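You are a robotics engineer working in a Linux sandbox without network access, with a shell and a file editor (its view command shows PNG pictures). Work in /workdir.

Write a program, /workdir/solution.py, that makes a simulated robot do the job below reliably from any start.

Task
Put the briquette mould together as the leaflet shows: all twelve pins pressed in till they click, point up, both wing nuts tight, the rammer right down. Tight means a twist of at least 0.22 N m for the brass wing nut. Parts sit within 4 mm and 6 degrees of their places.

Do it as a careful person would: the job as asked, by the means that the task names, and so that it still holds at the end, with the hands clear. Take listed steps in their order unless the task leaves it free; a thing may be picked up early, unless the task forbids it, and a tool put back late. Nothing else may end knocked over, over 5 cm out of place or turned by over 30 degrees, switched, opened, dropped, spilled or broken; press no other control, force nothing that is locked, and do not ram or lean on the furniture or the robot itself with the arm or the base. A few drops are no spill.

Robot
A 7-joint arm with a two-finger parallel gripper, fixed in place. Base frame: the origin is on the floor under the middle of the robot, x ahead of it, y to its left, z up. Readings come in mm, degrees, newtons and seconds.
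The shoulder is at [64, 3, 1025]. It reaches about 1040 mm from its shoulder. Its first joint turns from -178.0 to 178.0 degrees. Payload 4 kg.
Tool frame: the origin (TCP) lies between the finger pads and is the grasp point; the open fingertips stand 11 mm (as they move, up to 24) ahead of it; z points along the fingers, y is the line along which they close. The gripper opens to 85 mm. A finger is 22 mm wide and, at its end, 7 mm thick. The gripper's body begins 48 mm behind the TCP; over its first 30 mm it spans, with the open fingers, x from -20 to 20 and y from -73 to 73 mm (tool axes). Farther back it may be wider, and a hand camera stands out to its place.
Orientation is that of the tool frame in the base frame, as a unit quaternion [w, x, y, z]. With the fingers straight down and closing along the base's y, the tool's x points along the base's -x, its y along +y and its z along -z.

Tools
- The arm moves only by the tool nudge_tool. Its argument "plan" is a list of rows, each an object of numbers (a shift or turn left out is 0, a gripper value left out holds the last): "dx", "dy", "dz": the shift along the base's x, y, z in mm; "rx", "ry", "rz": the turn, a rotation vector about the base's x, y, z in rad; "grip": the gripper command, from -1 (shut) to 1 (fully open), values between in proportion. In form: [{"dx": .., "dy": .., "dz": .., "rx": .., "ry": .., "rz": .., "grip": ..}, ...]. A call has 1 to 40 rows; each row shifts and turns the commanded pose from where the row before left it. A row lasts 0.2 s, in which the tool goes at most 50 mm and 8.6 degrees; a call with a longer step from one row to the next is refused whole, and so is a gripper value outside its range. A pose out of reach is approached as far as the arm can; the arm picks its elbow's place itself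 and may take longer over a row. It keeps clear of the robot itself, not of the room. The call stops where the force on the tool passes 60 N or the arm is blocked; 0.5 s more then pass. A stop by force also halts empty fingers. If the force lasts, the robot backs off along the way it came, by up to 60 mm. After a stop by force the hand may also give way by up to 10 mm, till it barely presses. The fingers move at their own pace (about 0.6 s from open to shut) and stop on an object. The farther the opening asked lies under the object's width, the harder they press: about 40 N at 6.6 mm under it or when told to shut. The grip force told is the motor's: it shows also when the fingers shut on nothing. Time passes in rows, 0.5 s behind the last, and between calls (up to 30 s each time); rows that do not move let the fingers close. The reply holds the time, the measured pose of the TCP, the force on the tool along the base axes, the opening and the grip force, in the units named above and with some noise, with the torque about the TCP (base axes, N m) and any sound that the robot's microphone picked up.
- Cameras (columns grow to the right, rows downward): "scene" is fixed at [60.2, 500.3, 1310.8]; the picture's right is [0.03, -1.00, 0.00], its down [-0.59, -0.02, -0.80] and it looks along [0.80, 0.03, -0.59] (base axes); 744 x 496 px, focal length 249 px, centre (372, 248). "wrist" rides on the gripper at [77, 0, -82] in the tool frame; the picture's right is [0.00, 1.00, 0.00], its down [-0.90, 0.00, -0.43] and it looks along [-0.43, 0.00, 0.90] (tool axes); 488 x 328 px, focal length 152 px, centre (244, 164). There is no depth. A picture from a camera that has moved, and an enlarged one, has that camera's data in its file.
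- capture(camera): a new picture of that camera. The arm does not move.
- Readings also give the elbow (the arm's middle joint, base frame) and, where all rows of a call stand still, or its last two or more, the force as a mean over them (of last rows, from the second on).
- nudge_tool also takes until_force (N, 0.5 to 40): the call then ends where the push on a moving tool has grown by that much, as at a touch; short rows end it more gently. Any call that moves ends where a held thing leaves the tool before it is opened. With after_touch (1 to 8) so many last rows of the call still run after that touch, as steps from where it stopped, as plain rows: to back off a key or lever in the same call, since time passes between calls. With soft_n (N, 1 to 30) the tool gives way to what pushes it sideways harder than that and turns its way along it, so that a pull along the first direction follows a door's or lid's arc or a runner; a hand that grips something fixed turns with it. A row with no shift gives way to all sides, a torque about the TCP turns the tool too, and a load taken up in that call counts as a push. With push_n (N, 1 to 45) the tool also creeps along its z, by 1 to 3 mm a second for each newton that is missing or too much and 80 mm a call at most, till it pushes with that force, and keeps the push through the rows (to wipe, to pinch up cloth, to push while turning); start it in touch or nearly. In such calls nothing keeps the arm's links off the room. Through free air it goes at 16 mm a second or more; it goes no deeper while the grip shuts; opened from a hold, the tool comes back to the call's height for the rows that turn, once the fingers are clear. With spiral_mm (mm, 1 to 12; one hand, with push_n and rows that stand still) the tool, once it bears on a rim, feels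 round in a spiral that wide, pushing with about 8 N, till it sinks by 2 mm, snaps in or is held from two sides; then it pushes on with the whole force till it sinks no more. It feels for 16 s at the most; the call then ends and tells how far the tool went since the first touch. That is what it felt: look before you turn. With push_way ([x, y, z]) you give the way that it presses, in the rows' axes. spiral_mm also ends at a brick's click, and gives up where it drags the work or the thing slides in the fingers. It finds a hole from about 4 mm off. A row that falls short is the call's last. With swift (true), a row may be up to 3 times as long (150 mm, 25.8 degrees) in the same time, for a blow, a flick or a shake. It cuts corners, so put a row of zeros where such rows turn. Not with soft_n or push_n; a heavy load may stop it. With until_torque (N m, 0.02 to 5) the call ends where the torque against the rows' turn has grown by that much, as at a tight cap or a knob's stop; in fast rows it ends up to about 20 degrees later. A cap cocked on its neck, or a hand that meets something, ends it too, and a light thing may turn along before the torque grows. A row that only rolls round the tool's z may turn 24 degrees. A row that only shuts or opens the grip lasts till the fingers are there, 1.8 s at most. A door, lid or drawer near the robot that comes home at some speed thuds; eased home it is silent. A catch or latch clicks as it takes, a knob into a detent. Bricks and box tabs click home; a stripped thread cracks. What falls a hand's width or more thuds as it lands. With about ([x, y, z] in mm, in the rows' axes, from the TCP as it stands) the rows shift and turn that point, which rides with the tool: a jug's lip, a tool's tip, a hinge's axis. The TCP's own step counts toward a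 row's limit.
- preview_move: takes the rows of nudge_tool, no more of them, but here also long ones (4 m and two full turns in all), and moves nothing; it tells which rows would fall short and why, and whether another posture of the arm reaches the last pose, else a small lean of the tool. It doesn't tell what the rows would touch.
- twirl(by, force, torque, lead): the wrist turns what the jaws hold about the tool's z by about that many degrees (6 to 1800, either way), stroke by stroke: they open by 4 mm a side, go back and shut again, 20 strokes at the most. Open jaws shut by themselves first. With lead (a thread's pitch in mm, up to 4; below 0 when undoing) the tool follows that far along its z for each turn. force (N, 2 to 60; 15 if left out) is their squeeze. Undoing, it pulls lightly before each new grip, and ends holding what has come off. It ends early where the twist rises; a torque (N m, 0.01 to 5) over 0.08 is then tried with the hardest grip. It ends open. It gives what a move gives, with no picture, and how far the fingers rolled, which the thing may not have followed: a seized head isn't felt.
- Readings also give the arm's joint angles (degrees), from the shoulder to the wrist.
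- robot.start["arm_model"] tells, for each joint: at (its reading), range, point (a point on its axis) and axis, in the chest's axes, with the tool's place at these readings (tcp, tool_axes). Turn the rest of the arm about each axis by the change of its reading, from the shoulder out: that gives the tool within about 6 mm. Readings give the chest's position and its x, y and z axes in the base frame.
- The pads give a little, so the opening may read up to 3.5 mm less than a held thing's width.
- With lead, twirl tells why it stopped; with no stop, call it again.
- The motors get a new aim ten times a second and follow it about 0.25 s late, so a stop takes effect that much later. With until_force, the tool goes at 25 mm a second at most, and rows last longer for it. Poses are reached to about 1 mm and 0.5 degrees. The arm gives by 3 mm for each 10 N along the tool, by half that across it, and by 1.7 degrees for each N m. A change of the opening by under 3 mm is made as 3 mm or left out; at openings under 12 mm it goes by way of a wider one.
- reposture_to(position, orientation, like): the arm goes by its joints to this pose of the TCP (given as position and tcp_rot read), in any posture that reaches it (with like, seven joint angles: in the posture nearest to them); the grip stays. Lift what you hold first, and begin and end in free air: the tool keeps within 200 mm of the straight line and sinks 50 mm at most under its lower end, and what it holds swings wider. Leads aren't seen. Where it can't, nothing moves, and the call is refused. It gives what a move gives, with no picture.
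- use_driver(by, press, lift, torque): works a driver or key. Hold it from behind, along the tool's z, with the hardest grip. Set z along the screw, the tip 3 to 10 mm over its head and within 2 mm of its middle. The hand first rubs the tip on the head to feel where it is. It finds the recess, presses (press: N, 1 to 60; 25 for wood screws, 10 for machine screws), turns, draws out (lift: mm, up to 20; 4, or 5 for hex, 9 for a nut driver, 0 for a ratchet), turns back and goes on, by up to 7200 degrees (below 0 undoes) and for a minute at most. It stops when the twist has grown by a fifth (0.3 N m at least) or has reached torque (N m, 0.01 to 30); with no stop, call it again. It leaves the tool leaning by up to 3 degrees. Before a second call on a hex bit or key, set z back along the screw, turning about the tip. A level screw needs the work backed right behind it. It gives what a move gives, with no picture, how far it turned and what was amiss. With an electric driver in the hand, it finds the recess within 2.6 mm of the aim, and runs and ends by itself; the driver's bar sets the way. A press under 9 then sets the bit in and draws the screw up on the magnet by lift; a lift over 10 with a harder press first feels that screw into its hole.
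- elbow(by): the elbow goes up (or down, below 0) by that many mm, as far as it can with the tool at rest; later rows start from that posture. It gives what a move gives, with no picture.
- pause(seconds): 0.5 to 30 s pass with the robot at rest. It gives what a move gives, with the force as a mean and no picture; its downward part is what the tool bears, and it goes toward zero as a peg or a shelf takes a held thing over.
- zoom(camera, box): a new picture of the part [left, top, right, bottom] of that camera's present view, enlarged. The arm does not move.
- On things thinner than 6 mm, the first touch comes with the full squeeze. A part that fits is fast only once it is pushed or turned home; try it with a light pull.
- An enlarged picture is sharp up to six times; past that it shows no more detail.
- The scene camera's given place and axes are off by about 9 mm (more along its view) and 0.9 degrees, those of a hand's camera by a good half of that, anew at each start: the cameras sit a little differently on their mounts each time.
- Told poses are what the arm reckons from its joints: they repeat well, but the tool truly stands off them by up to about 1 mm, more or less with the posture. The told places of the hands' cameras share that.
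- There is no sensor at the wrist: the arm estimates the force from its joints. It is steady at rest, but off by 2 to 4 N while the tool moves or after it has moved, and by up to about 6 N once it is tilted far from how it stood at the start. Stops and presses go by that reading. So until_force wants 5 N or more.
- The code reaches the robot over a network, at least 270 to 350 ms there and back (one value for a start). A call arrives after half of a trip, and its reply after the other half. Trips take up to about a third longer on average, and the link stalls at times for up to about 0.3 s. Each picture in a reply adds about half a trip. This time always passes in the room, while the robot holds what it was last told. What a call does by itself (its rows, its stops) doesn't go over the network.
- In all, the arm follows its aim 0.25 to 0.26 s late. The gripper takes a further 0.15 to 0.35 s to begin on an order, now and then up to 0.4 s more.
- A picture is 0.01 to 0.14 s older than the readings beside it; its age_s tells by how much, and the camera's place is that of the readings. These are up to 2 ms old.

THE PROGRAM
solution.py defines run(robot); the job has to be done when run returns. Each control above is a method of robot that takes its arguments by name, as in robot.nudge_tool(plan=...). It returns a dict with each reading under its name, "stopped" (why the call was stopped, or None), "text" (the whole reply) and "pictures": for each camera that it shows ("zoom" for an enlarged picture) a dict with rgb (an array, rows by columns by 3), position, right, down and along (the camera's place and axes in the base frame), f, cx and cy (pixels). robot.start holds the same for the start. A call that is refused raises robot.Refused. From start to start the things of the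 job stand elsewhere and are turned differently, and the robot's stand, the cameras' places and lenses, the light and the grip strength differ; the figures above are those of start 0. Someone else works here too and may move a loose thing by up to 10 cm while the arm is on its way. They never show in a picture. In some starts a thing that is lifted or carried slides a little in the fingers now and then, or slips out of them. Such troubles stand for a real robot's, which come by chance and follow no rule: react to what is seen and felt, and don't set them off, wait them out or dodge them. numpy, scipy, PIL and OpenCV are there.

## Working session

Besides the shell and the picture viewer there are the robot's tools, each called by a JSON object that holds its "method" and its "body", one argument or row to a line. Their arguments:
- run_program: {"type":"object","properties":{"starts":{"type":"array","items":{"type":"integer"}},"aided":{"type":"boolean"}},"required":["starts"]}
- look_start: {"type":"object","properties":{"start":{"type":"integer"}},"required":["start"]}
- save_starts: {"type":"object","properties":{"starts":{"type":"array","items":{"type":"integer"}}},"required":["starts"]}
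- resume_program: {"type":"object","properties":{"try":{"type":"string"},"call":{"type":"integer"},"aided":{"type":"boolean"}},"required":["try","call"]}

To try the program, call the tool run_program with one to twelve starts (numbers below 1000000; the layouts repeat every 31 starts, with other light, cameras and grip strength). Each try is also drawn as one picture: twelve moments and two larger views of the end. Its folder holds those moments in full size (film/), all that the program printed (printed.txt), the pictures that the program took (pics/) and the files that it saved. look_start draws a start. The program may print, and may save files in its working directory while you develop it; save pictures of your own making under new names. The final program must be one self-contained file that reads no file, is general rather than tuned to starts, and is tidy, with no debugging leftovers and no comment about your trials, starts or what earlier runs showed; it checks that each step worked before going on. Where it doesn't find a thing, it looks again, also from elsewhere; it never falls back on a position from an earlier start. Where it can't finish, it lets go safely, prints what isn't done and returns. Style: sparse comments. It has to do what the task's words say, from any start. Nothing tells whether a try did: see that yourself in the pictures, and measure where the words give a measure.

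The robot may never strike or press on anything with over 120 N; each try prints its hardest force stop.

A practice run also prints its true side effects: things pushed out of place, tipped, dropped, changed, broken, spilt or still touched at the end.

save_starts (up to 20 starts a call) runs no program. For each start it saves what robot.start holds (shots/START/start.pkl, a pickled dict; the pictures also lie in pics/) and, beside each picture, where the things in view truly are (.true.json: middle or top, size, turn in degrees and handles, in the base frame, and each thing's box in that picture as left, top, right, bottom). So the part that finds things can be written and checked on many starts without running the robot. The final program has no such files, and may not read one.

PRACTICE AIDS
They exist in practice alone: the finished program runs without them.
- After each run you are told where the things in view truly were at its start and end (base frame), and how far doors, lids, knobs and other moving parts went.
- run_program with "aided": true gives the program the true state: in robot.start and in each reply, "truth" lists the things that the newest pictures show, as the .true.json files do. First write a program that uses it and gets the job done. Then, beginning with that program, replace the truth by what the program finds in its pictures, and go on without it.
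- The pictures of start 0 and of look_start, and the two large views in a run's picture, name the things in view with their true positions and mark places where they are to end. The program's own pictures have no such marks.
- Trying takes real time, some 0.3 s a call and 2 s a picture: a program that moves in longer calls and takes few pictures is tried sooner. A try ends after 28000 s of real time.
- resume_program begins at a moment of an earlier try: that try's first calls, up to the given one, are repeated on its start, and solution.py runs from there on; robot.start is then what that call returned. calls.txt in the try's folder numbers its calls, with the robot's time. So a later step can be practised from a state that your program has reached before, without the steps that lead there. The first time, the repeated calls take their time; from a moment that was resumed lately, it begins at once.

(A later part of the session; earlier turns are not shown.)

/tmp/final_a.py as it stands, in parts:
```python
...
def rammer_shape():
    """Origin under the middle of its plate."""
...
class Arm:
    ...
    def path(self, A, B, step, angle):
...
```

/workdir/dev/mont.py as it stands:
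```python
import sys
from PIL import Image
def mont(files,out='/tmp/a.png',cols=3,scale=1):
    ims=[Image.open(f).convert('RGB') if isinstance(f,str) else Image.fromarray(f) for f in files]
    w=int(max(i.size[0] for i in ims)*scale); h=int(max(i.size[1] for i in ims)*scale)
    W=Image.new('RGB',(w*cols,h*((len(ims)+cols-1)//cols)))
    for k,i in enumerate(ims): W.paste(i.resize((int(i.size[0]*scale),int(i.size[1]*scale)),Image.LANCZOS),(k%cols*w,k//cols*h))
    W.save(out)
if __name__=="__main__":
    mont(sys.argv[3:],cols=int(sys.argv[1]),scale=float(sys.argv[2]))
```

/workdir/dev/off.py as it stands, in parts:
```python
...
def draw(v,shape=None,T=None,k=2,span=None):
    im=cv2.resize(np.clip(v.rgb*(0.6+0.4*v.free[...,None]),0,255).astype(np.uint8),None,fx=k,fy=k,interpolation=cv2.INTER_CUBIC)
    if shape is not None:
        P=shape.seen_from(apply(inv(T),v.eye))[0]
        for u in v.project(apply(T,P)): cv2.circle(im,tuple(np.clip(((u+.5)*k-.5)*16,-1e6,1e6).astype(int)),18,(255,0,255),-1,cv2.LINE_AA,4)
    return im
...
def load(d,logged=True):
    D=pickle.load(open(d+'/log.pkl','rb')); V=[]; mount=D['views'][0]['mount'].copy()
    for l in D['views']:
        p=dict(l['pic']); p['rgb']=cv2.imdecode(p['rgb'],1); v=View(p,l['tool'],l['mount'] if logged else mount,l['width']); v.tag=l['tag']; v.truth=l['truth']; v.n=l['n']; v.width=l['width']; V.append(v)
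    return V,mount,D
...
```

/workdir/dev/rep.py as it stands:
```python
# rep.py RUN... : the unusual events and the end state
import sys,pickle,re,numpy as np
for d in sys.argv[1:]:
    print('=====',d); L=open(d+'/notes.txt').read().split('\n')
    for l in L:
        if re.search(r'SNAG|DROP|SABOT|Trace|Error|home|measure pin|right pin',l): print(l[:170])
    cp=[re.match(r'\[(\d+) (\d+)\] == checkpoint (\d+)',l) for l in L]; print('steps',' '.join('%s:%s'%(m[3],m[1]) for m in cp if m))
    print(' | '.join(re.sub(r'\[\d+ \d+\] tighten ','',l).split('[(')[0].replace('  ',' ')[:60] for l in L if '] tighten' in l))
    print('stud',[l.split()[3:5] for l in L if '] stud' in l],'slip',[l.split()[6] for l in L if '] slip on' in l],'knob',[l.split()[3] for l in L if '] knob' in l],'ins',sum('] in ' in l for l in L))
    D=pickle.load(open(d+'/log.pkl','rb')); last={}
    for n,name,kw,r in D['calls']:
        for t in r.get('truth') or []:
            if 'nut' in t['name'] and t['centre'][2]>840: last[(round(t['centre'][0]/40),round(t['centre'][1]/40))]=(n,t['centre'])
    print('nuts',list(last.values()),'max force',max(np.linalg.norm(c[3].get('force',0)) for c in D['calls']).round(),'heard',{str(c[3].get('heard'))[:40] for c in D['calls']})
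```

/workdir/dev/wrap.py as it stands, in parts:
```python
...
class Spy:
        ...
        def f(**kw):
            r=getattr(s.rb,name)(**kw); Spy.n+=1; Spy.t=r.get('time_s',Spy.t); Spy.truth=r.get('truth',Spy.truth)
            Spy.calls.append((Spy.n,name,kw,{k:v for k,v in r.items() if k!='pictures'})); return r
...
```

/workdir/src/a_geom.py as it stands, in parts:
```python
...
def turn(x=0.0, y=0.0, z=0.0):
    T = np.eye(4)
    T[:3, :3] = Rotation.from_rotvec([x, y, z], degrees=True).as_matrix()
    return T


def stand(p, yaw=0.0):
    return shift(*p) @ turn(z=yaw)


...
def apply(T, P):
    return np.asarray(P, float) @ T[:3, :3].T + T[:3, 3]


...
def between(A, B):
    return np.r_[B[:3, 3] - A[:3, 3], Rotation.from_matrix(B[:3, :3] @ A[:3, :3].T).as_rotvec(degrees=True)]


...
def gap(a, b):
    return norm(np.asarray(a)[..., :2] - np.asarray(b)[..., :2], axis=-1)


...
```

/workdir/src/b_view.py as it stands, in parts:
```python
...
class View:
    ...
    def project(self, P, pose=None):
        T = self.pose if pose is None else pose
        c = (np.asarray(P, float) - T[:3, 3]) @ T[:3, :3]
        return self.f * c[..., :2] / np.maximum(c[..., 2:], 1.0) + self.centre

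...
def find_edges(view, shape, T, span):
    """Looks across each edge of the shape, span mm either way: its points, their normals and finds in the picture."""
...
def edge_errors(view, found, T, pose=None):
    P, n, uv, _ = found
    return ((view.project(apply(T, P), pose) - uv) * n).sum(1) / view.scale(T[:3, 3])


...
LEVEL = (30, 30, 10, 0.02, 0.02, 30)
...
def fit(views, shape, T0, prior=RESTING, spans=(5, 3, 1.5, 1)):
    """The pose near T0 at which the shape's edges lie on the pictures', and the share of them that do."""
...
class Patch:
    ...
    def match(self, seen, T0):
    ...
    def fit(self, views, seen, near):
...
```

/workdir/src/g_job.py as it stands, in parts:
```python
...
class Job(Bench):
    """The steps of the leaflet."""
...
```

```bash
cd /workdir && python dev/rep.py runs/032_start{31,33,35,39,43,45,47,49} | cut -c1-200; cat src/c_pin.py
```

```text
===== runs/032_start31
[627 1400] SNAG the rammer does not go down
steps 0:3 1:20 2:26 3:32 4:181 5:206 6:206 7:222 8:271 9:393 10:516 11:532 12:566 13:581 14:657
[4.8 7.7 7.8] 17.6 [] [] | [1. 1.1 1. ] 16.4 [] [] | [2.6 3.5 5.6 4.7 6.4 6.8] 17.3 [] [] | [8.1 8.3] 20.3 [] []
stud [['-5.32', 'True'], ['-0.47', 'False'], ['-0.27', 'False'], ['-5.97', 'True']] slip ['0.4', '-0.7', '-0.25', '64.69', '74.29', '64.6', '64.8', '64.62', '1.73'] knob ['0.5'] ins 12
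nuts [] max force 9.0 heard {'snap', 'None'}
===== runs/032_start33
[75 170] DROP pin 0 [457.3 340.6 863.3] stopped in row 17: the held thing left the tool; the commanded pose is now the measured one []
[75 170] SNAG the pin 0 slipped from the fingers
[90 197] measure pin True [(0.23, array([-45., -55.,  42.]), 1)] []
steps 0:3 1:20 2:26 3:32 4:202 5:227 6:227 7:243 8:290 9:415 10:545 11:563 12:584 13:599 14:623
[4.5 7. 8.3] 16.8 [] [] | [1.8 2.6 3.6 4.1 6.9 4.1 6. 7.4] 17.1 [] [] | [ 7.3 10.8] 18.9 [] []
stud [['-5.98', 'True'], ['-5.84', 'True']] slip ['-0.4', '0.41', '0.35', '2.99'] knob ['0.3'] ins 12
nuts [] max force 7.0 heard {'snap', 'None'}
===== runs/032_start35
steps 0:3 1:20 2:26 3:32 4:179 5:204 6:204 7:220 8:267 9:366 10:495 11:521 12:560 13:576 14:600
[4.3 5.3 6. 6.2 7.9] 17.2 [] [] | [1.8 2. 2.2] 16.1 [] [] | [ 4.7 3.7 4.2 3.4 4.3 3.  4.1 3.5 3.2 6.6 10.8] 18.9 [] [] | [9.1] 18.4 [] []
stud [['-6.43', 'True'], ['-6.61', 'True']] slip ['0.11', '0.47', '0.28', '2.42'] knob ['0.3'] ins 12
nuts [] max force 8.0 heard {'snap', 'None'}
===== runs/032_start39
steps 0:3 1:20 2:26 3:32 4:179 5:204 6:204 7:220 8:267 9:397 10:540 11:556 12:575 13:590 14:617
[4.2 5.9 6.8] 17.2 [] [] | [2.8 6. 6.2 4.5 6.5 6.5] 17.6 [] [] | [4.7 9.3] 17.6 [] []
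stud [['-7.52', 'True'], ['-6.95', 'True']] slip ['0.63', '-0.46', '0.39', '2.58'] knob ['0.4'] ins 12
nuts [] max force 8.0 heard {'snap', 'None'}
===== runs/032_start43
steps 0:3 1:20 2:26 3:32 4:181 5:206 6:206 7:222 8:269 9:375 10:523 11:541 12:574 13:589 14:616
[3.3 5.1 5.4 6.7 6.6] 17.7 [] [] | [2.5 2.8 1.8] 16.1 [] [] | [2.9 1.3 3.5 4.9 3.7 3.5 4.2 6.2 4.5 5.5 7.5] 17.1 [] [] | [ 8.8 10.2] 20.5 [] []
stud [['-6.51', 'True'], ['-6.2', 'True']] slip ['-0.59', '-0.66', '-0.19', '2.37'] knob ['0.5'] ins 12
nuts [] max force 8.0 heard {'snap', 'None'}
===== runs/032_start45
steps 0:3 1:20 2:26 3:32 4:181 5:258 6:258 7:282 8:310 9:426 10:533 11:558 12:598 13:615 14:639
[5.4 6.1 5.9 6.8] 17.2 [] [] | [2.6 2.5 2.4] 16.0 [] [] | [ 3.6 2.6 3.8 4.7 5.  4.7 5.7 4.8 4.  3.4 8.7 10.8] 20.1 []  | [ 8.8 10.6] 20.1 [] []
stud [['-5.99', 'True'], ['-5.64', 'True']] slip ['-1.08', '0.33', '0.47', '2.9'] knob ['0.5'] ins 12
nuts [] max force 9.0 heard {'snap', 'None'}
===== runs/032_start47
[381 855] DROP nut 1 [518.4 295.2 784. ] stopped in row 6: the force on the tool changed by as much as was asked; the commanded pose now lies on the row's line, as far al
[381 855] SNAG the nut 1 slipped from the fingers
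[600 1333] SNAG the rammer does not go down
steps 0:3 1:20 2:26 3:32 4:179 5:204 6:204 7:220 8:248 9:363 10:499 11:522 12:537 13:554 14:630
[5.8 8.9] 17.6 [] [] | [8.7 9. ] 20.0 [] [] | [7.1 9.8] 20.0 [] []
stud [['-4.62', 'True'], ['-4.76', 'True']] slip ['-0.11', '-0.2', '1.23', '66.07', '76.71', '65.33', '64.88', '65.1', '2.27'] knob ['0.4'] ins 12
nuts [] max force 9.0 heard {'snap', 'None'}
===== runs/032_start49
[645 1412] SNAG the rammer does not go down
steps 0:3 1:20 2:26 3:32 4:184 5:219 6:219 7:239 8:288 9:411 10:542 11:559 12:585 13:599 14:675
[1.9 4.3 5. 7.5] 16.8 [] [] | [3.4 6.1 4.6 4.7 6.6 5.2 8.9] 16.8 [] [] | [10.5] 16.8 [] []
stud [['-6.12', 'True'], ['-5.86', 'True']] slip ['-0.17', '-0.14', '-0.01', '64.4', '64.75', '75.04', '64.62', '64.93', '1.81'] knob ['0.6'] ins 12
nuts [] max force 6.0 heard {'snap', 'None'}
# A pin: origin in the middle of its flat end, z toward the point.
PIN = Solid([np.concatenate(BULK["pin"])])


def standing_pin_shape():
    """Origin at the point."""
    s = Shape()
    s.ring([0, 0, 0], 2.25)
    s.rod((0, 0), 6.0, -10, 0, taper=0.375)
    s.rod((0, 0), 6.0, -60, -10)
    return s


def lying_pin_shape():
    """Origin in the middle, x along it."""
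    s = Shape(steeliness, period=180)
    for y in (-6.0, 6.0):
        s.line(np.array([6.5 * y, y, 0]), np.array([-6.5 * y, y, 0]))
    return s


def tip_map(views, centre, half):
    """How much each place on that level looks like a pin's small bare top, and the places."""
    total, count = 0.0, 0.0
    for view in views:
        rgb, valid, P = view.plan(shift(*centre), half, 1.0)
        pale = (rgb[..., 2] - 0.5 * rgb[..., 0]) / (cv2.GaussianBlur(rgb[..., 0], (0, 0), 8) + 30)
        image = cv2.GaussianBlur(3 * pale + 9 * steeliness(rgb), (0, 0), 1.0)
        around = np.max([np.roll(image, (v, u), (0, 1)) for u, v, _ in np.rint(polar(7.5, np.arange(0, 360, 30))).astype(int)], 0)
        valid = ndimage.binary_erosion(valid, iterations=8)
        total, count = total + np.tanh(np.maximum(image - around, 0)) * valid, count + valid
    return total / np.maximum(count, 2), P


def find_tips(views, centre, half, heights):
    """The pin points that the views agree on about that place and at those heights over it, best first."""
    scores, places = zip(*(tip_map(views, centre + z * UP, half) for z in heights))
    score = np.array(scores)
    return [places[score[:, v, u].argmax()][v, u] for v, u in peaks(score.max(0), 15, 20) if score[:, v, u].max() > 0.42]


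def find_rack(views, centre, half):
    """The pose of the grid of pin points, and its score."""
    spot, P = tip_map(views, centre, half)
    spot = cv2.GaussianBlur(spot.astype(np.float32), (0, 0), 1.0)
    best = (None, 0.0)
    for yaw in np.arange(0, 180, 1.5):
        total = sum(np.roll(spot, (-v, -u), (0, 1)) for u, v, _ in np.rint(apply(turn(z=yaw), RACK)).astype(int)) / len(RACK)
        k = np.unravel_index(total.argmax(), total.shape)
        if total[k] > best[1]:
            best = stand(P[k], yaw), float(total[k])
    return best


def fit_standing_pin(views, tip, leans=((0, 1), (7, 6), (14, 9), (22, 12), (30, 15), (38, 18))):
    """The pose of the pin whose point is there, and the share of its edges that match."""
    shape, best = standing_pin_shape(), (None, 0.0)
    for lean in np.concatenate([polar(r, np.linspace(0, 360, n, endpoint=False)) for r, n in leans]):
        if best[1] < 0.75:
            best = max(best, fit(views, shape, stand(tip) @ turn(*lean), (2, 2, 2, 8, 8, 0.01), (3, 2, 1)), key=lambda f: f[1])
    return best[0] @ shift(z=-PIN_LENGTH) if best[1] else None, best[1]


def off_pin(T, p):
    """How far the place is from the axis of the pin."""
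    p = apply(inv(T), p)
    return norm(p - np.clip(p[2], 0, PIN_LENGTH) * UP)


def rest_pin(ground, middle, yaw):
    """The pose in which a pin with its middle over that place lies on the ground."""
    s = np.arange(-41, 42, 2.0)
    z = ground.height(middle + np.outer(s, polar(1.0, yaw))) + np.interp(s, (33.5, 42.5), (6, 2.25))
    slope = (z[s > 0] - z[s < 0, None]) / (s[s > 0] - s[s < 0, None])
    level = z[s < 0, None] - slope * s[s < 0, None]
    k = np.unravel_index(level.argmax(), level.shape)
    return stand(np.r_[middle[:2], level[k]], yaw) @ turn(y=90 - np.degrees(np.arctan(slope[k])))


def steel_strip(views, ground, near):
    """The pose, about its middle, in which a pin near that place covers the most steel colour and leaves the least around it."""
    maps = [cv2.GaussianBlur(np.tanh(12 * steeliness(v.rgb) - 0.5), (0, 0), 0.8 * v.scale(near)) for v in views]
    length = np.linspace(-39, 33, 9)
    along, across, sign = np.r_[box(length, (-3, 3), (1,)), box(length, (-9, 9), (-1,)), box((-40,), (-3, 3), (1.5,)),
                                box((-45.5,), (-3, 3), (-2,)), box((41,), (-5, 5), (-1.5,)), [[39, 0, 3], [45.5, 0, -2]]].T

    def clear(middle, axis):
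        return ground.above(middle[:, None] + length[:, None] * axis[:, None])

    def score(middle, axis):
        total = np.minimum(3 * (clear(middle, axis) - 4), 0) + np.minimum(20 - clear(middle, axis), 0)
        for view, image in zip(views, maps):
            side = np.cross(axis, middle - view.eye)
            side /= norm(side, axis=1)[:, None]
            uv = view.project(middle[:, None] + along[:, None] * axis[:, None] + across[:, None] * side[:, None])
            total += (view.sample(view.free, uv) * (view.sample(image, uv) - np.median(image))) @ sign
        return total
    rng = np.random.default_rng(0)
    axis = rng.normal(size=(30000, 3)) * (1, 1, 0.4)
    axis /= norm(axis, axis=1)[:, None]
    middle = near + rng.uniform(-24, 24, axis.shape)
    middle[:, 2] += 6 - clear(middle, axis)
    for spread in (3, 2, 1.2, 0.8, 0.5, 0):
        best = np.argsort(-score(middle, axis))[:100].repeat(40 if spread else 1)
        middle, axis = middle[best], axis[best] + rng.normal(size=(len(best), 3)) * spread / 35
        axis /= norm(axis, axis=1)[:, None]
        middle = middle + spread * (rng.normal(size=axis.shape) + 2 * rng.normal(size=(len(best), 1)) * axis)
        axis[1::2] *= -1
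    return stand(middle[0], heading(axis[0])) @ turn(y=np.degrees(np.arccos(axis[0, 2])))


def fit_lying_pin(views, ground, near):
    """The pose of the pin that lies or leans about there, and the share of its edges that match."""
    whole = Solid([PIN.pieces[0] - PIN_LENGTH / 2 * UP])
    rough, found = steel_strip(views, ground, near), []
    for flip, doubt in ((0, 0.0), (180, 0.04)):
        for along in (0, -2.5, 2.5):
            T = rough @ shift(z=along) @ turn(x=flip)
            rest = fit(views, whole, rest_pin(ground, T[:3, 3], heading(T[:, 2])), (3, 3, 0.03, 0.03, 0.03, 3), (3, 1.5, 1, 1))
            free = fit(views, whole, T, (3, 3, 2, 3, 3, 3), (2.5, 1.5, 1, 1))
            found += [(rest[0], rest[1] - doubt), (free[0], free[1] - doubt - 0.08)]
    T, share = max(found, key=lambda f: f[1])
    return T @ shift(z=-PIN_LENGTH / 2), share


def spot_pins(views, centre, half):
    """Rough poses of the pins that the views show standing or lying about that place on the board."""
    found = [stand(tip - PIN_LENGTH * UP) for tip in find_tips(views, centre, half, np.arange(70, 108, 3.0))]
    lying = [g for z in (6, 16, 26) for g in search(views, lying_pin_shape(), centre + z * UP, half, 1.5, 8, 14) if g[1] > 0.335]
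    lying.sort(key=lambda g: -g[1])
    for k, (T, _) in enumerate(lying):
        if all((abs(apply(inv(other), T[:3, 3])[:2]) > (45, 8)).any() for other, _ in lying[:k]):
            found.append(T @ turn(y=90) @ shift(z=-PIN_LENGTH / 2))
    return found
```

```bash
cd /workdir && grep -B14 -m1 DROP runs/032_start37/notes.txt | cut -c1-200; echo; sed -n '/DROP/,/Traceback/p' runs/032_start41/notes.txt | cut -c1-200 | head -40;  grep -B8 -m1 DROP runs/032_start41/notes.txt | cut -c1-200; for s in 31 47 49; do echo; sed -n '/checkpoint 13/,$p' runs/032_start$s/notes.txt | cut -c1-170; done
```

```text
[128 275] base [ 1.1 -1.6 -0.3] 0.8
[130 280] in 7 1.9 snap [1.4, 3.1, -5.4]
[131 282] push  [-0.4  0.7  0.1  0.2 -0.3 -0. ] [-38.2  15.5  65.5] [0.7, 0.7, -0.4]
[135 288] pin pin 11 [-0.3  0.   0. ] 0.13 0.93 tilt 0
[140 301] base [-0.1  1.   0.1] 0.99
[142 306] in 11 1.9 snap [1.4, -0.1, -6.7]
[143 308] push  [ 0.3  0.6 -0.2 -0.1 -0.2 -0.1] [ 37.1 -15.   65.9] [1.7, -0.1, 0.2]
[147 317] pin pin 6 [-0.3  0.1 -0. ] 0.06 0.94 tilt 0
[152 327] base [-0.  -0.2  0.1] 0.96
[154 332] in 8 2.7  [2.7, 3.4, -1.6]
[155 334] push snap [ 0.4  0.2 -0.2  0.1 -0.1  0. ] [-37.4 -15.4  65.9] [0.5, 2.2, 1.6]
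[156 336] push  [ 0.4  0.3 -0.2  0.1 -0.1 -0.1] [-37.5 -15.3  65.9] [0.5, 2.2, 1.9]
[160 344] pin pin 10 [-0.   0.1 -0. ] 0.04 0.95 tilt 0
[165 355] base [-0.2  0.3 -0.1] 0.97
[167 360] DROP pin 10 [415.3 352.1 820.9] None []

[86 186] DROP pin 0 [453.5 506.3 855.6] stopped in row 3: the held thing left the tool; the commanded pose is now the measured one []
[86 186] SNAG the pin 0 slipped from the fingers
[89 189] base [ 0.1 -0.2  0.1] 1.0
[101 212] measure pin True [(0.25, array([-169.,   45.,   23.]), 1)] []
[103 217] pin pin 0 [-0.1  0.2 -0. ] 0.53 0.89 tilt 0
[108 227] base [-0.7 -0.4  0. ] 0.9
[110 232] in 5 1.42 snap [-1.4, 0.7, -8.5]
[111 234] push  [ 1.2  0.3 -0.1  0.7 -0.7 -0.2] [16.2 38.7 65.3] [-0.1, 1.3, -3.2]
[115 241] pin pin 8 [-0.3 -0.4 -0. ] 0.1 0.96 tilt 0
[120 252] base [ 0.1 -0.3 -0.1] 0.92
[122 257] in 6 -1.6 snap [-3.2, 0.3, 8.0]
[123 259] push  [ 2.3  2.2 11.   0.4 -0.5  0. ] [-15.5  37.6  44.4] [0.0, 0.2, 12.3]
[127 267] pin pin 3 [ 0.  -0.3 -0. ] 0.06 0.92 tilt 0
[132 278] base [0.1 1.2 0.1] 0.95
[134 283] in 4 -0.0 snap [-1.4, 0.6, -6.9]
[135 285] push  [ 0.6 -0.1  0.1  0.2 -0.2 -0.2] [38.1 15.8 64.8] [-3.0, -0.3, -3.6]
[139 294] pin pin 7 [ 0.  -0.4 -0. ] 0.08 0.9 tilt 0
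[144 304] base [ 0.9 -0.7 -0.1] 0.9
[146 309] in 7 4.8  [-2.0, -0.1, -1.3]
[147 311] push snap [0.4 0.4 0.1 0.3 0.1 0.1] [-37.4  15.4  64.9] [-1.2, -0.1, 1.1]
[148 312] push  [ 0.1  0.5  0.1 -0.  -0.3  0.1] [-37.7  15.2  64.9] [-1.9, -0.3, 0.0]
[152 319] pin pin 11 [-0.4 -0.3 -0. ] 0.01 1.0 tilt 0
[157 331] base [-0.3  0.4  0. ] 0.97
[159 336] in 11 1.2  [-1.2, 0.0, -6.5]
[160 338] push snap [ 0.2  0.4 -0.1  0.3 -0.  -0.3] [ 37.1 -15.2  65.5] [-2.8, -0.8, -1.1]
[161 340] push  [ 0.1  0.5 -0.1  0.3 -0.  -0.3] [ 37.  -15.3  65.1] [-1.6, -0.4, -0.6]
[165 348] pin pin 6 [-0.1 -0.3 -0. ] 0.04 0.97 tilt 0
[170 358] base [0.2 0.1 0. ] 0.97
[172 364] in 8 0.1 snap [-2.0, 1.0, -7.6]
[173 366] push  [ 0.2  0.1 -0.  -0.  -0.4 -0.1] [-38.1 -15.7  64.3] [-2.7, 0.0, -1.6]
[177 373] pin pin 10 [-0.3 -0.6 -0. ] 0.09 0.93 tilt 0
[181 382] DROP pin 10 [419.6 408.9 860.3] stopped in row 14: the held thing left the tool; the commanded pose is now the measured one []
[181 382] SNAG the pin 10 slipped from the fingers
[184 386] base [-0.3  0.   0. ] 0.93
[196 409] measure pin False [(0.32, array([-112.,   -4.,  -15.]), 90)] []
[198 414] pin pin 9 [-0.6 -0.2 -0. ] 0.11 0.92 tilt 0
[203 426] base [-0.2 -0.1 -0. ] 0.93
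[205 431] in 10 1.9  [-0.4, 2.5, -7.6]
[206 433] push snap [ 1.   1.5 -0.1  0.5 -0.6 -0.2] [ 15.2 -36.1  65.4] [-2.8, 1.8, -3.6]
[207 435] push  [ 0.7  0.1  0.1  0.2 -0.1 -0.2] [ 16.  -37.5  65.3] [-2.8, 0.7, 0.3]
[64 141] base [ 0.9  0.8 -0.1] 0.97
[66 146] in 2 0.7 snap [0.6, 0.0, -8.9]
[67 148] push  [ 0.8  0.6 -0.2  0.  -0.6 -0. ] [-12.7 -12.   65.6] [-0.4, -0.5, -1.9]
[71 156] pin pin 4 [-0.2 -0.3 -0. ] 0.11 0.98 tilt 0
[76 166] base [-0.2  0.1 -0.1] 0.96
[78 171] in 3 0.9 snap [-0.4, -0.3, -8.9]
[79 173] push  [ 0.4  0.8 -0.2  0.4 -0.2  0.3] [ 13.  -12.6  64.1] [-1.1, 0.2, -2.6]
[83 180] pin pin 0 [-0.3 -0.2 -0. ] 0.05 0.9 tilt 0
[86 186] DROP pin 0 [453.5 506.3 855.6] stopped in row 3: the held thing left the tool; the commanded pose is now the measured one []

[581 1312] == checkpoint 13
[583 1314] base [ 0.4 -0.1 -0.1] 0.85
[590 1334] unwound 480 [51.0, 23.9, -1.4, 75.8, 0.5, 80.3, -0.3]
[592 1338] locate rammer [516.5 704.6 746.8] y60.0 l0.0 [517.1 704.  748.7] y62.3 l0.0 0.51 []
[592 1338] grasp [ -6.6   1.2 113.6] -10.0 30.0
[594 1343] check rammer [ 0.2  0.1 -0.  -0.   0.   0. ] 0.64
[596 1348] take rammer [ 0.6  0.5 -0.8 -0.   0.3 -0.1] tilt 30.0 width 34 34.0 [-1.8, 1.5, -1.9] []
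[598 1350] held rammer [-0.4  0.4 -1.8 -0.   0.3 -0. ] 0.79 [517.  704.9 768.5] y62.3 l0.3 []
[600 1357] held rammer [ 0.2 -0.2  0.1 -0.2 -0.1  0.1] 0.91 [572.7 388.5 885.9] y44.8 l0.4 []
[601 1357] base [0.4 0.5 0. ] 0.94
[603 1363] slip on rammer 0 64.69 [-1.6, 0.7, -3.7] []
[604 1363] held rammer [-0.3 -0.2  0.7 -0.2  0.3 -0.3] 0.8 [573.9 390.  836.7] y44.5 l0.3 []
[606 1367] held rammer [-0.2 -0.2 -0.9 -0.1  0.   0.3] 0.89 [572.6 388.9 885.3] y44.8 l0.2 []
[607 1367] base [0.1 0.  0. ] 0.94
[609 1372] slip on rammer 0 74.29 [-3.2, 3.0, -4.6] []
[610 1372] held rammer [-0.3 -0.3  0.2  0.4  0.3 -0.2] 0.89 [574.4 388.2 845.7] y44.5 l0.3 []
[612 1375] held rammer [-0.2 -0.2 -0.2 -0.7 -0.   0.2] 0.89 [573.3 389.2 886.7] y44.7 l0.5 []
[613 1375] base [ 0. -0. -0.] 0.97
[615 1381] slip on rammer 0 64.6 [0.3, 2.7, -4.1] []
[616 1381] held rammer [-1.2 -0.9  0.9 -0.2  0.2 -0.1] 0.9 [571.8 390.1 836.8] y44.7 l0.2 []
[618 1384] held rammer [-0.1  0.1 -0.7  0.3  0.4  0.4] 0.78 [573.5 390.1 884.9] y45.5 l0.3 []
[619 1384] base [0.  0.2 0. ] 0.95
[621 1390] slip on rammer 0 64.8 [-1.1, 2.6, -3.1] []
[622 1390] held rammer [-0.8 -0.7  0.6 -0.6  0.1 -0.2] 0.86 [574.2 390.9 836.7] y44.2 l0.2 []
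[624 1394] held rammer [-0.1  0.1 -0.8  0.   0.1  0.2] 0.82 [573.5 389.  885.9] y44.8 l0.2 []
[625 1394] base [-0.1 -0.  -0. ] 0.95
[627 1400] slip on rammer 0 64.62 [0.2, 2.1, -2.5] []
[627 1400] SNAG the rammer does not go down
[630 1408] set rammer -0.02 34.0 []
[635 1416] base [-0.3 -0.6  0. ] 0.85
[641 1427] locate rammer [687.4 277.  746.8] y0.0 l0.0 [687.2 276.5 747.4] y-0.5 l0.0 0.79 []
[641 1427] grasp [  0.    0.  115.3] 20.0 0.0
[643 1432] check rammer [-0.  0. -0.  0.  0.  0.] 0.8
[645 1437] take rammer [-0.2  0.1 -0.3 -0.1  0.1  0.1] tilt 0.0 width 34 33.7 [0.5, 1.5, -1.9] []
[647 1439] held rammer [-1.   0.1  0.   0.1  0.6 -0.1] 0.81 [686.3 276.2 769.5] y-0.5 l0.6 []
[649 1445] held rammer [ 0.   0.3  0.4 -0.3 -0.4  0.1] 0.8 [573.6 391.8 886.4] y44.9 l1.2 []
[650 1445] base [0.  0.2 0. ] 0.85
[652 1454] slip on rammer 0 1.73 [-0.8, 3.3, -3.5] []
[657 1463] knob 0.5 []
[657 1463] == checkpoint 14

[554 1250] == checkpoint 13
[556 1253] base [ 0.  -0.1 -0. ] 0.85
[563 1271] unwound 480 [60.7, 23.9, -2.6, 75.9, 1.0, 80.1, -0.6]
[565 1275] locate rammer [371.8 774.1 746.5] y60.0 l0.0 [372.8 773.6 748. ] y59.7 l0.0 0.43 []
[565 1275] grasp [ -5.6  -1.  114.1] 10.0 25.0
[567 1279] check rammer [ 0.  -0.1 -0.   0.   0.  -0.1] 0.67
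[569 1284] take rammer [-0.1  0.4 -1.   0.  -0.2  0.1] tilt 25.0 width 34 33.6 [-0.9, 2.2, 1.4] []
[571 1286] held rammer [-0.1  0.8 -0.8 -0.2  0.2 -0.2] 0.73 [372.1 773.8 767.3] y59.4 l0.4 []
[573 1294] held rammer [-0.2 -0.6  1.1 -0.6  0.3 -0. ] 0.67 [431.5 457.4 887.1] y45.0 l0.6 []
[574 1294] base [0.6 0.1 0. ] 0.91
[576 1299] slip on rammer 0 66.07 [1.0, 3.3, -2.3] []
[577 1299] held rammer [-1.3 -1.6  0.7 -1.1  0.1 -0.7] 0.62 [431.5 458.1 837.8] y44.2 l0.7 []
[579 1302] held rammer [-0.  -0.  -0.5 -0.1 -0.   0.7] 0.66 [432.5 458.5 885. ] y45.4 l0.5 []
[580 1302] base [-0.  -0.2  0. ] 0.92
[582 1307] slip on rammer 0 76.71 [0.8, 1.2, -1.9] []
[583 1307] held rammer [ 1.3 -1.9 -0.9 -0.8 -0.6 -0.8] 0.61 [433.2 456.4 846.8] y44.6 l1.0 []
[585 1310] held rammer [ 0.  -0.5  0.  -0.3 -0.1  0.7] 0.65 [431.5 457.4 886.5] y45.7 l0.4 []
[586 1310] base [ 0.   0.1 -0. ] 0.93
[588 1316] slip on rammer 0 65.33 [-0.8, 2.2, -2.8] []
[589 1316] held rammer [-1.2 -1.4  1.8 -0.9  1.5  0.8] 0.61 [430.5 458.9 838.1] y46.0 l1.5 []
[591 1319] held rammer [ 0.2  0.  -1.9  0.1 -0.9 -0.4] 0.66 [431.3 458.7 884.1] y44.6 l0.8 []
[592 1319] base [-0.1  0.1 -0. ] 0.92
[594 1324] slip on rammer 0 64.88 [1.1, 2.0, -5.0] []
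[595 1324] held rammer [-0.6 -0.3  1.4  0.2  1.3  0.5] 0.66 [433.  458.8 837.3] y45.7 l1.2 []
[597 1327] held rammer [-0.1 -0.3 -1.2 -0.5 -0.4 -0.7] 0.75 [431.4 457.6 884.4] y44.5 l0.8 []
[598 1327] base [ 0.1 -0.1 -0. ] 0.92
[600 1333] slip on rammer 0 65.1 [-0.7, 2.0, -2.5] []
[600 1333] SNAG the rammer does not go down
[603 1341] set rammer 0.57 33.6 []
[608 1348] base [-0.5  0.1 -0. ] 0.84
[614 1360] locate rammer [543.5 345.9 746.5] y0.0 l0.0 [543.9 346.5 748.3] y-0.1 l0.0 0.56 []
[614 1360] grasp [  0.   -0.  115.3] 20.0 0.0
[616 1364] check rammer [ 0.1  0.1 -0.  -0.  -0.  -0.1] 0.81
[618 1370] take rammer [-0.6  0.1 -0.2  0.1 -0.2  0. ] tilt 0.0 width 34 33.6 [1.6, 0.6, 0.4] []
[620 1371] held rammer [-0.   0.  -0.3  0.1  0.8  0. ] 0.84 [543.9 346.6 769.5] y-0.2 l0.8 []
[622 1377] held rammer [ 0.3  0.5  0.3  0.8  0.3 -0.2] 0.7 [431.4 458.3 885.8] y44.7 l0.9 []
[623 1377] base [0.  0.1 0. ] 0.89
[625 1385] slip on rammer 0 2.27 [1.3, 1.9, -0.5] []
[630 1394] knob 0.4 []
[630 1394] == checkpoint 14

[599 1331] == checkpoint 13
[601 1332] base [ 0.2 -0.2 -0. ] 0.85
[608 1351] unwound 480 [51.1, 23.7, -1.2, 76.2, 0.3, 79.9, -0.2]
[610 1355] locate rammer [516.4 705.7 746.7] y10.0 l0.0 [516.7 704.  749. ] y8.1 l0.0 0.49 []
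[610 1355] grasp [ -2.3  -6.3 113.6] 70.0 30.0
[612 1359] check rammer [ 0.   0.2 -0.  -0.   0.   0. ] 0.62
[614 1364] take rammer [-0.2 -0.2  0.  -0.2 -0.2 -0. ] tilt 30.0 width 34 33.6 [1.7, 0.8, 1.1] []
[616 1365] held rammer [-0.1  0.1 -2.3 -0.3 -0.  -0.1] 0.77 [517.  704.9 768.4] y8.1 l0.3 []
[618 1372] held rammer [-0.2 -0.2 -0.1 -0.1  0.1  0.2] 0.85 [537.5 425.2 886. ] y-44.6 l0.1 []
[619 1372] base [ 0.3  0.7 -0. ] 0.88
[621 1378] slip on rammer 0 64.4 [-0.3, 0.6, -2.4] []
[622 1378] held rammer [-0.7 -0.2  1.1 -0.6 -0.1 -0.3] 0.84 [537.5 424.6 836.7] y-45.5 l0.6 []
[624 1381] held rammer [-0.  -0.5 -1.  -0.2  0.1  0.2] 0.85 [538.1 423.8 885. ] y-45.2 l0.2 []
[625 1381] base [0.2 0.  0. ] 0.89
[627 1386] slip on rammer 0 64.75 [-0.2, -1.0, 1.4] []
[628 1386] held rammer [-1.4 -0.1  1.1  0.5  0.8 -0.2] 0.85 [538.9 423.2 837. ] y-45.6 l0.5 []
[630 1389] held rammer [ 0.7  0.2 -1.   0.1 -0.4  0.3] 0.82 [538.4 424.4 884.3] y-45.2 l0.3 []
[631 1389] base [-0.4  0.  -0. ] 0.88
[633 1395] slip on rammer 0 75.04 [0.0, -1.7, 0.3] []
[634 1395] held rammer [-1.9 -0.6  0.8 -0.3  1.1 -0.1] 0.89 [535.5 426.6 847. ] y-44.9 l1.1 []
[636 1398] held rammer [-0.1  0.2 -0.8 -0.6  0.2  0.1] 0.79 [537.5 426.  884.7] y-45.0 l0.5 []
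[637 1398] base [ 0.4 -0.   0. ] 0.87
[639 1403] slip on rammer 0 64.62 [0.4, 0.6, -2.0] []
[640 1403] held rammer [-0.7 -0.6  0.5 -0.3  0.4 -0.2] 0.86 [539.9 425.7 836.3] y-45.1 l0.6 []
[642 1406] held rammer [-0.2  0.1 -0.5  0.   0.1  0.1] 0.79 [538.1 424.8 885.7] y-45.0 l0.1 []
[643 1406] base [-0.2 -0.1 -0. ] 0.85
[645 1412] slip on rammer 0 64.93 [-0.2, 0.0, -1.0] []
[645 1412] SNAG the rammer does not go down
[648 1421] set rammer 1.28 33.6 []
[653 1428] base [-0.8 -0.3  0. ] 0.84
[659 1440] locate rammer [652.4 313.1 746.7] y0.0 l0.0 [651.7 311.9 747.6] y-0.4 l0.0 0.77 []
[659 1440] grasp [  0.    0.  115.3] 0.0 0.0
[661 1444] check rammer [-0.3  0.1 -0.   0.   0.  -0. ] 0.75
[663 1449] take rammer [ 0.6 -0.8 -0.6  0.1 -0.  -0.1] tilt 0.0 width 34 33.6 [-0.3, 0.0, 2.5] []
[665 1451] held rammer [-0.1 -0.4  0.   0.   0.5  0. ] 0.8 [651.5 311.5 769.5] y-0.4 l0.5 []
[667 1456] held rammer [ 0.3  0.1  0.4 -0.4 -0.4  0.1] 0.84 [538.2 425.1 886.5] y44.9 l0.1 []
[668 1456] base [ 0.3 -0.   0. ] 0.86
[670 1465] slip on rammer 0 1.81 [-1.0, -1.2, -0.8] []
[675 1474] knob 0.6 []
[675 1474] == checkpoint 14
```

```bash
cd /workdir && cat > /tmp/m13.py <<'EOF'
exec(open('/workdir/dev/off.py').read())
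sh=rammer_shape(); ims=[]
for s,ns,T in ((31,range(586,593),stand([517.1,704,747],62.3)),(47,range(559,566),stand([372.8,773.6,747],59.7)),(49,range(604,611),stand([516.7,704,747],8.1))):
    V,m,D=load('runs/032_start%d'%s); W=[v for v in V if v.n in ns]; print([(v.n,v.tag) for v in W])
    for a in (0,45):
        print(s,a,[round(fit(w,sh,T@turn(z=a),LEVEL,(3,1.5,1))[1],2) for w in (W[-2:],W[-2:-1],W[-1:],W[:1])])
    ims+=[draw(v,sh,T@turn(z=45),k=1) for v in W[-3:]]
mont(ims,cols=3,scale=1)
EOF
python /tmp/m13.py
```

```text
[(587, 'view/measure'), (592, 'view/measure')]
31 0 [0.51, 0.71, 0.67, 0.71]
31 45 [0.6, 0.84, 0.77, 0.84]
[(560, 'view/measure'), (565, 'view/measure')]
47 0 [0.44, 0.66, 0.61, 0.66]
47 45 [0.47, 0.76, 0.67, 0.76]
[(605, 'view/measure'), (610, 'view/measure')]
49 0 [0.49, 0.73, 0.69, 0.73]
49 45 [0.56, 0.86, 0.79, 0.86]
```

View /tmp/a.png

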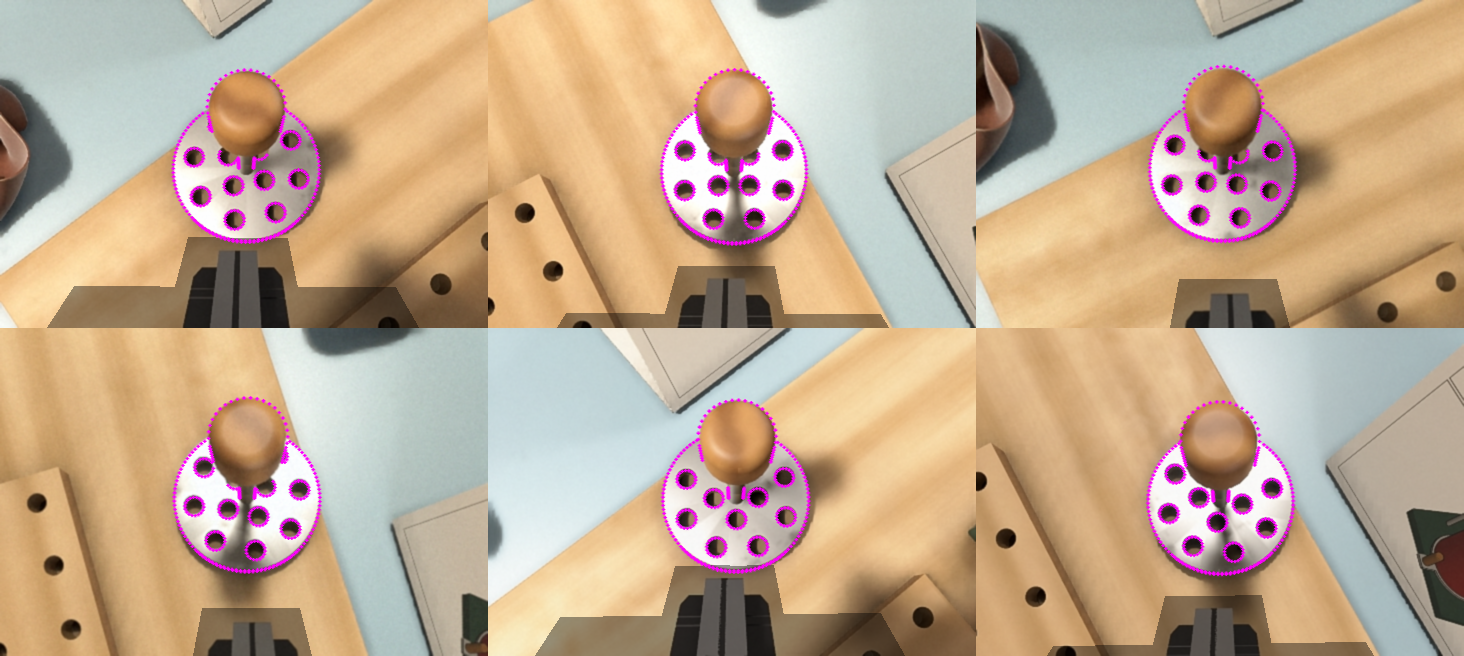

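```bash
cd /workdir && cat > /tmp/m14.py <<'EOF'
exec(open('/workdir/dev/off.py').read())
import re
from multiprocessing import Pool
def go(d):
    out=[]
    try: V,m,D=load(d)
    except Exception: return out
    for l in open(d+'/notes.txt'):
        m=re.match(r'\[(\d+) \d+\] locate (\w+) \[.*?\] y\S+ l\S+ \[(.*?)\] y(\S+) l(\S+) (\S+) (.*)',l)
        if not m or float(m[5])>0.05: continue
        n=int(m[1]); name=m[2]; T=stand(np.array(m[3].split(),float),float(m[4])); W=[v for v in V if v.n<=n and 'measure' in v.tag][-2:]
        t=eval(m[7]); ok=None
        if t: ok=bool(gap(t[0][0],T[:3,3])<4 and abs(t[0][0][2]-T[2,3]-dict(lifter=20,barrel=37,rammer=58)[name])<5 and t[0][2]<3)
        if ok is None and '032' in d: ok=True if float(m[6])>.43 else None
        sh=Job.SHAPES[name]
        s=np.mean([fit([v],sh,T,(0.3,0.3,.05,.02,.02,.2),(1.5,1))[1] for v in W])
        out.append((name,ok,float(m[6]),round(s,2),d[5:],n))
    return out
R=sum(Pool(2).map(go,[d for d in sorted(glob.glob('runs/0[23]*_start*')) if d[5:8]>='025' and os.path.exists(d+'/notes.txt')]),[])
for name in ('lifter','barrel','rammer'):
    G=sorted([r[2:] for r in R if r[0]==name and r[1]]); B=sorted([r[2:] for r in R if r[0]==name and r[1]==False],reverse=True)
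    print(name,len(G),'good',G[:7],'min2',min(g[1] for g in G)); print('   bad',len(B),B[:10])
EOF
timeout 570 python /tmp/m14.py
```

```text
lifter 23 good [(0.57, np.float64(0.59), '029_start0', 249), (0.68, np.float64(0.79), '032_start39', 187), (0.71, np.float64(0.84), '031_start6', 40), (0.72, np.float64(0.75), '029_start1', 209), (0.78, np.float64(0.83), '031_start9', 40), (0.78, np.float64(0.84), '029_start19', 233), (0.79, np.float64(0.87), '031_start6', 72)] min2 0.59
   bad 63 [(0.45, np.float64(0.45), '031_start2', 215), (0.44, np.float64(0.46), '031_start2', 125), (0.44, np.float64(0.45), '031_start2', 407), (0.44, np.float64(0.45), '031_start2', 317), (0.43, np.float64(0.43), '031_start2', 375), (0.42, np.float64(0.44), '031_start2', 179), (0.42, np.float64(0.43), '031_start2', 175), (0.42, np.float64(0.43), '031_start2', 121), (0.42, np.float64(0.41), '031_start2', 183), (0.41, np.float64(0.46), '031_start2', 431)]
barrel 22 good [(0.49, np.float64(0.5), '032_start49', 247), (0.52, np.float64(0.53), '029_start19', 274), (0.52, np.float64(0.66), '029_start1', 250), (0.55, np.float64(0.75), '032_start33', 270), (0.55, np.float64(0.79), '029_start1', 269), (0.57, np.float64(0.66), '031_start7', 112), (0.61, np.float64(0.76), '032_start39', 247)] min2 0.5
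   bad 0 []
rammer 20 good [(0.44, np.float64(0.55), '029_start16', 634), (0.49, np.float64(0.55), '032_start49', 610), (0.5, np.float64(0.64), '029_start0', 718), (0.51, np.float64(0.6), '032_start31', 592), (0.52, np.float64(0.54), '029_start19', 653), (0.54, np.float64(0.56), '032_start39', 601), (0.56, np.float64(0.58), '032_start47', 614)] min2 0.54
   bad 2 [(0.28, np.float64(0.29), '029_start0', 736), (0.14, np.float64(0.15), '029_start16', 655)]
```

```bash
cd /workdir && cat > /tmp/m15.py <<'EOF'
exec(open('/workdir/dev/off.py').read())
import re
ims=[]
for d,n in (('032_start49',247),('029_start19',274),('029_start19',653),('032_start39',601)):
    V,m,D=load('runs/'+d)
    for l in open('runs/'+d+'/notes.txt'):
        m=re.match(r'\[(%d) \d+\] locate (\w+) \[.*?\] y\S+ l\S+ \[(.*?)\] y(\S+) l(\S+) (\S+) (.*)'%n,l)
        if m: break
    print(l.strip()); name=m[2]; T=stand(np.array(m[3].split(),float),float(m[4])); W=[v for v in V if v.n<=n and 'measure' in v.tag][-2:]; sh=Job.SHAPES[name]
    for v in W:
        U,s=fit([v],sh,T,(3,3,3,1,1,2),(3,1.5,1)); print(between(T,U),s)
        im=cv2.resize(np.clip(v.rgb,0,255).astype(np.uint8),None,fx=2,fy=2); f=find_edges(v,sh,T,1); e=edge_errors(v,f,T)
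        for p,w,ee in zip(v.project(apply(T,f[0])),f[3],e): cv2.circle(im,tuple((p*2+.5).astype(int)),2,(0,255,0) if w>.5 and abs(ee)<.6 else (0,0,255) if w>.5 else (255,0,255),-1)
        ims.append(im[40:600,200:780])
mont(ims,cols=4,scale=0.75)
EOF
python /tmp/m15.py
```

```text
[247 518] locate barrel [953.2 244.6 746.7] y145.0 l0.0 [953.4 245.  747.8] y143.0 l0.0 0.49 []
[ 1.57 -1.4  -1.62  0.34 -0.6   0.59] 0.5963869094848633
[ 0.31  2.04 -1.58 -0.01 -0.06  0.06] 0.7711239457130432
[274 572] locate barrel [955.5 212.2 746.7] y135.0 l0.0 [954.8 212.3 747.5] y134.6 l0.0 0.52 [([954.0, 213.0, 784.0], -45.0, 0)]
[ 1.63 -1.8  -1.64 -0.06 -0.42  0.38] 0.6661063432693481
[-0.02  0.86 -1.02  0.07  0.47  0.62] 0.7563793659210205
[653 1454] locate rammer [707.6 227.7 746.7] y45.0 l0.0 [708.  227.2 748.1] y44.9 l0.0 0.52 [([708.0, 228.0, 805.0], 45.0, 0)]
[ 0.4  -0.77 -2.37  0.01 -0.32  0.06] 0.6677018404006958
[ 0.1   0.74 -1.12  0.94 -0.26 -0.19] 0.64838707447052
[601 1342] locate rammer [603.3 625.1 746.9] y85.0 l0.0 [603.3 624.8 746.9] y84.3 l0.0 0.54 []
[ 0.39 -0.14 -0.61  0.32 -0.7   0.04] 0.6860396862030029
[ 0.02  1.   -1.04  0.17  0.47 -0.07] 0.5613496899604797
```

View /tmp/a.png

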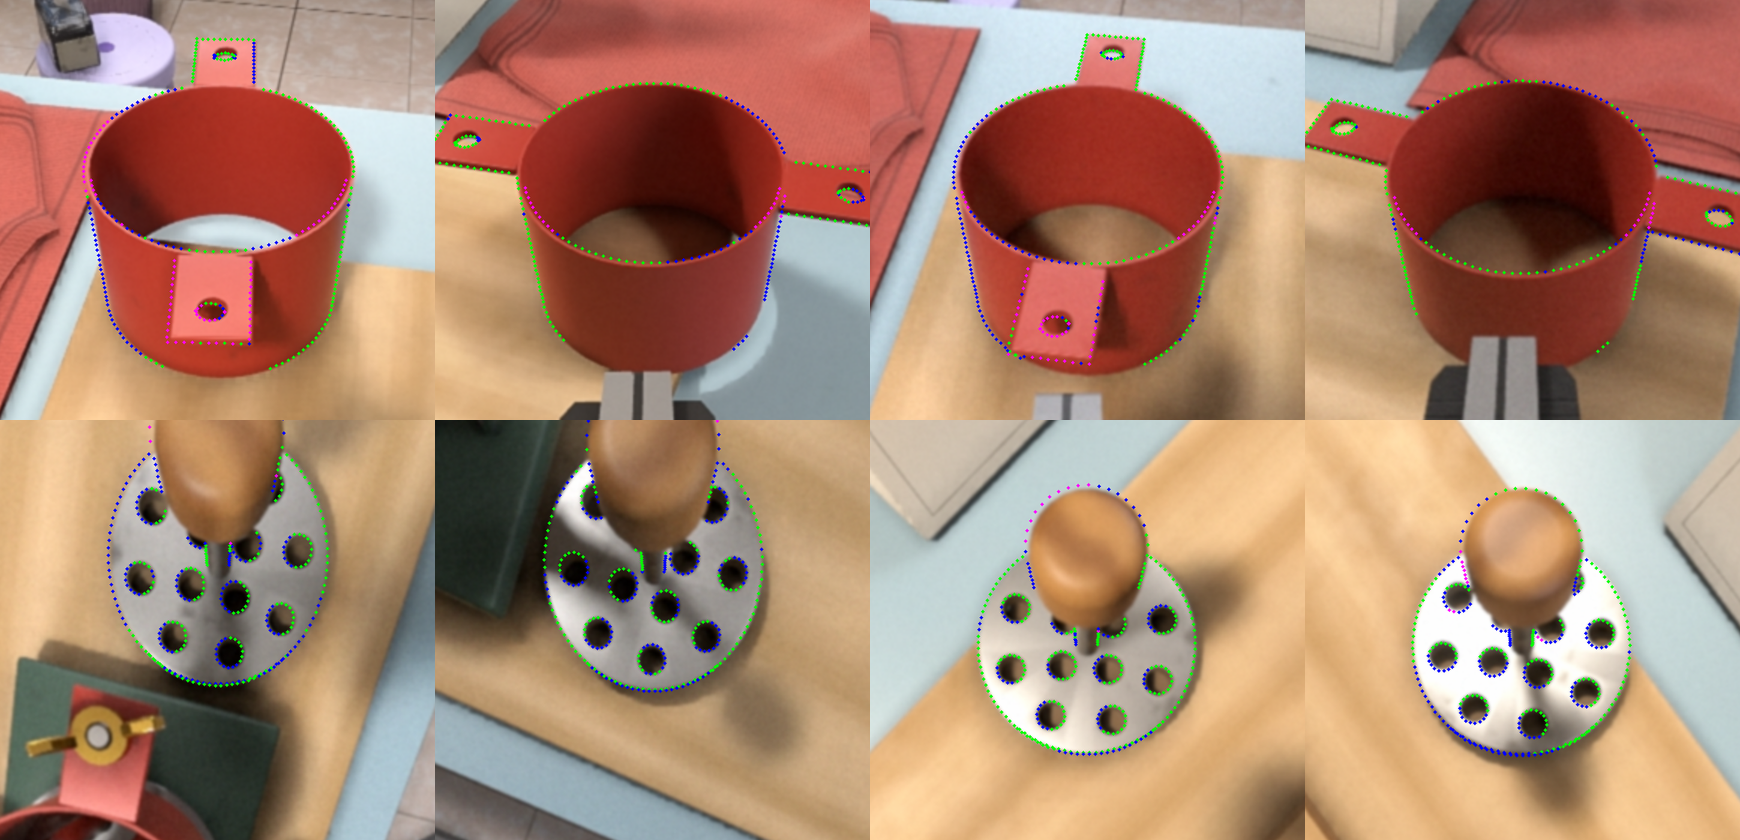

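```bash
cd /workdir && sed -i 's/(0.3,0.3,.05,.02,.02,.2),(1.5,1)/(3,3,3,1,1,2),(2.5,1.5,1)/; s/round(s,2),d/round(float(s),2),d/' /tmp/m14.py && sed -i 's/B=sorted(\(.*\),reverse=True)/B=sorted(\1,key=lambda r:-r[1])/' /tmp/m14.py && timeout 570 python /tmp/m14.py
```

```text
lifter 23 good [(0.57, 0.61, '029_start0', 249), (0.68, 0.86, '032_start39', 187), (0.71, 0.85, '031_start6', 40), (0.72, 0.89, '029_start1', 209), (0.78, 0.87, '029_start19', 233), (0.78, 0.88, '031_start9', 40), (0.79, 0.9, '031_start6', 72)] min2 0.61
   bad 63 [(0.44, 0.49, '031_start2', 125), (0.42, 0.48, '031_start2', 179), (0.44, 0.47, '031_start2', 317), (0.41, 0.47, '031_start2', 367), (0.41, 0.47, '031_start2', 371), (0.45, 0.46, '031_start2', 215), (0.41, 0.46, '031_start2', 431), (0.42, 0.45, '031_start2', 121), (0.44, 0.45, '031_start2', 407), (0.42, 0.44, '031_start2', 175)]
barrel 22 good [(0.49, 0.66, '032_start49', 247), (0.52, 0.7, '029_start19', 274), (0.52, 0.9, '029_start1', 250), (0.55, 0.77, '032_start33', 270), (0.55, 0.81, '029_start1', 269), (0.57, 0.75, '031_start7', 112), (0.61, 0.79, '032_start39', 247)] min2 0.66
   bad 0 []
rammer 20 good [(0.44, 0.72, '029_start16', 634), (0.49, 0.75, '032_start49', 610), (0.5, 0.69, '029_start0', 718), (0.51, 0.71, '032_start31', 592), (0.52, 0.64, '029_start19', 653), (0.54, 0.62, '032_start39', 601), (0.56, 0.64, '032_start47', 614)] min2 0.62
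   bad 2 [(0.28, 0.29, '029_start0', 736), (0.14, 0.16, '029_start16', 655)]
```

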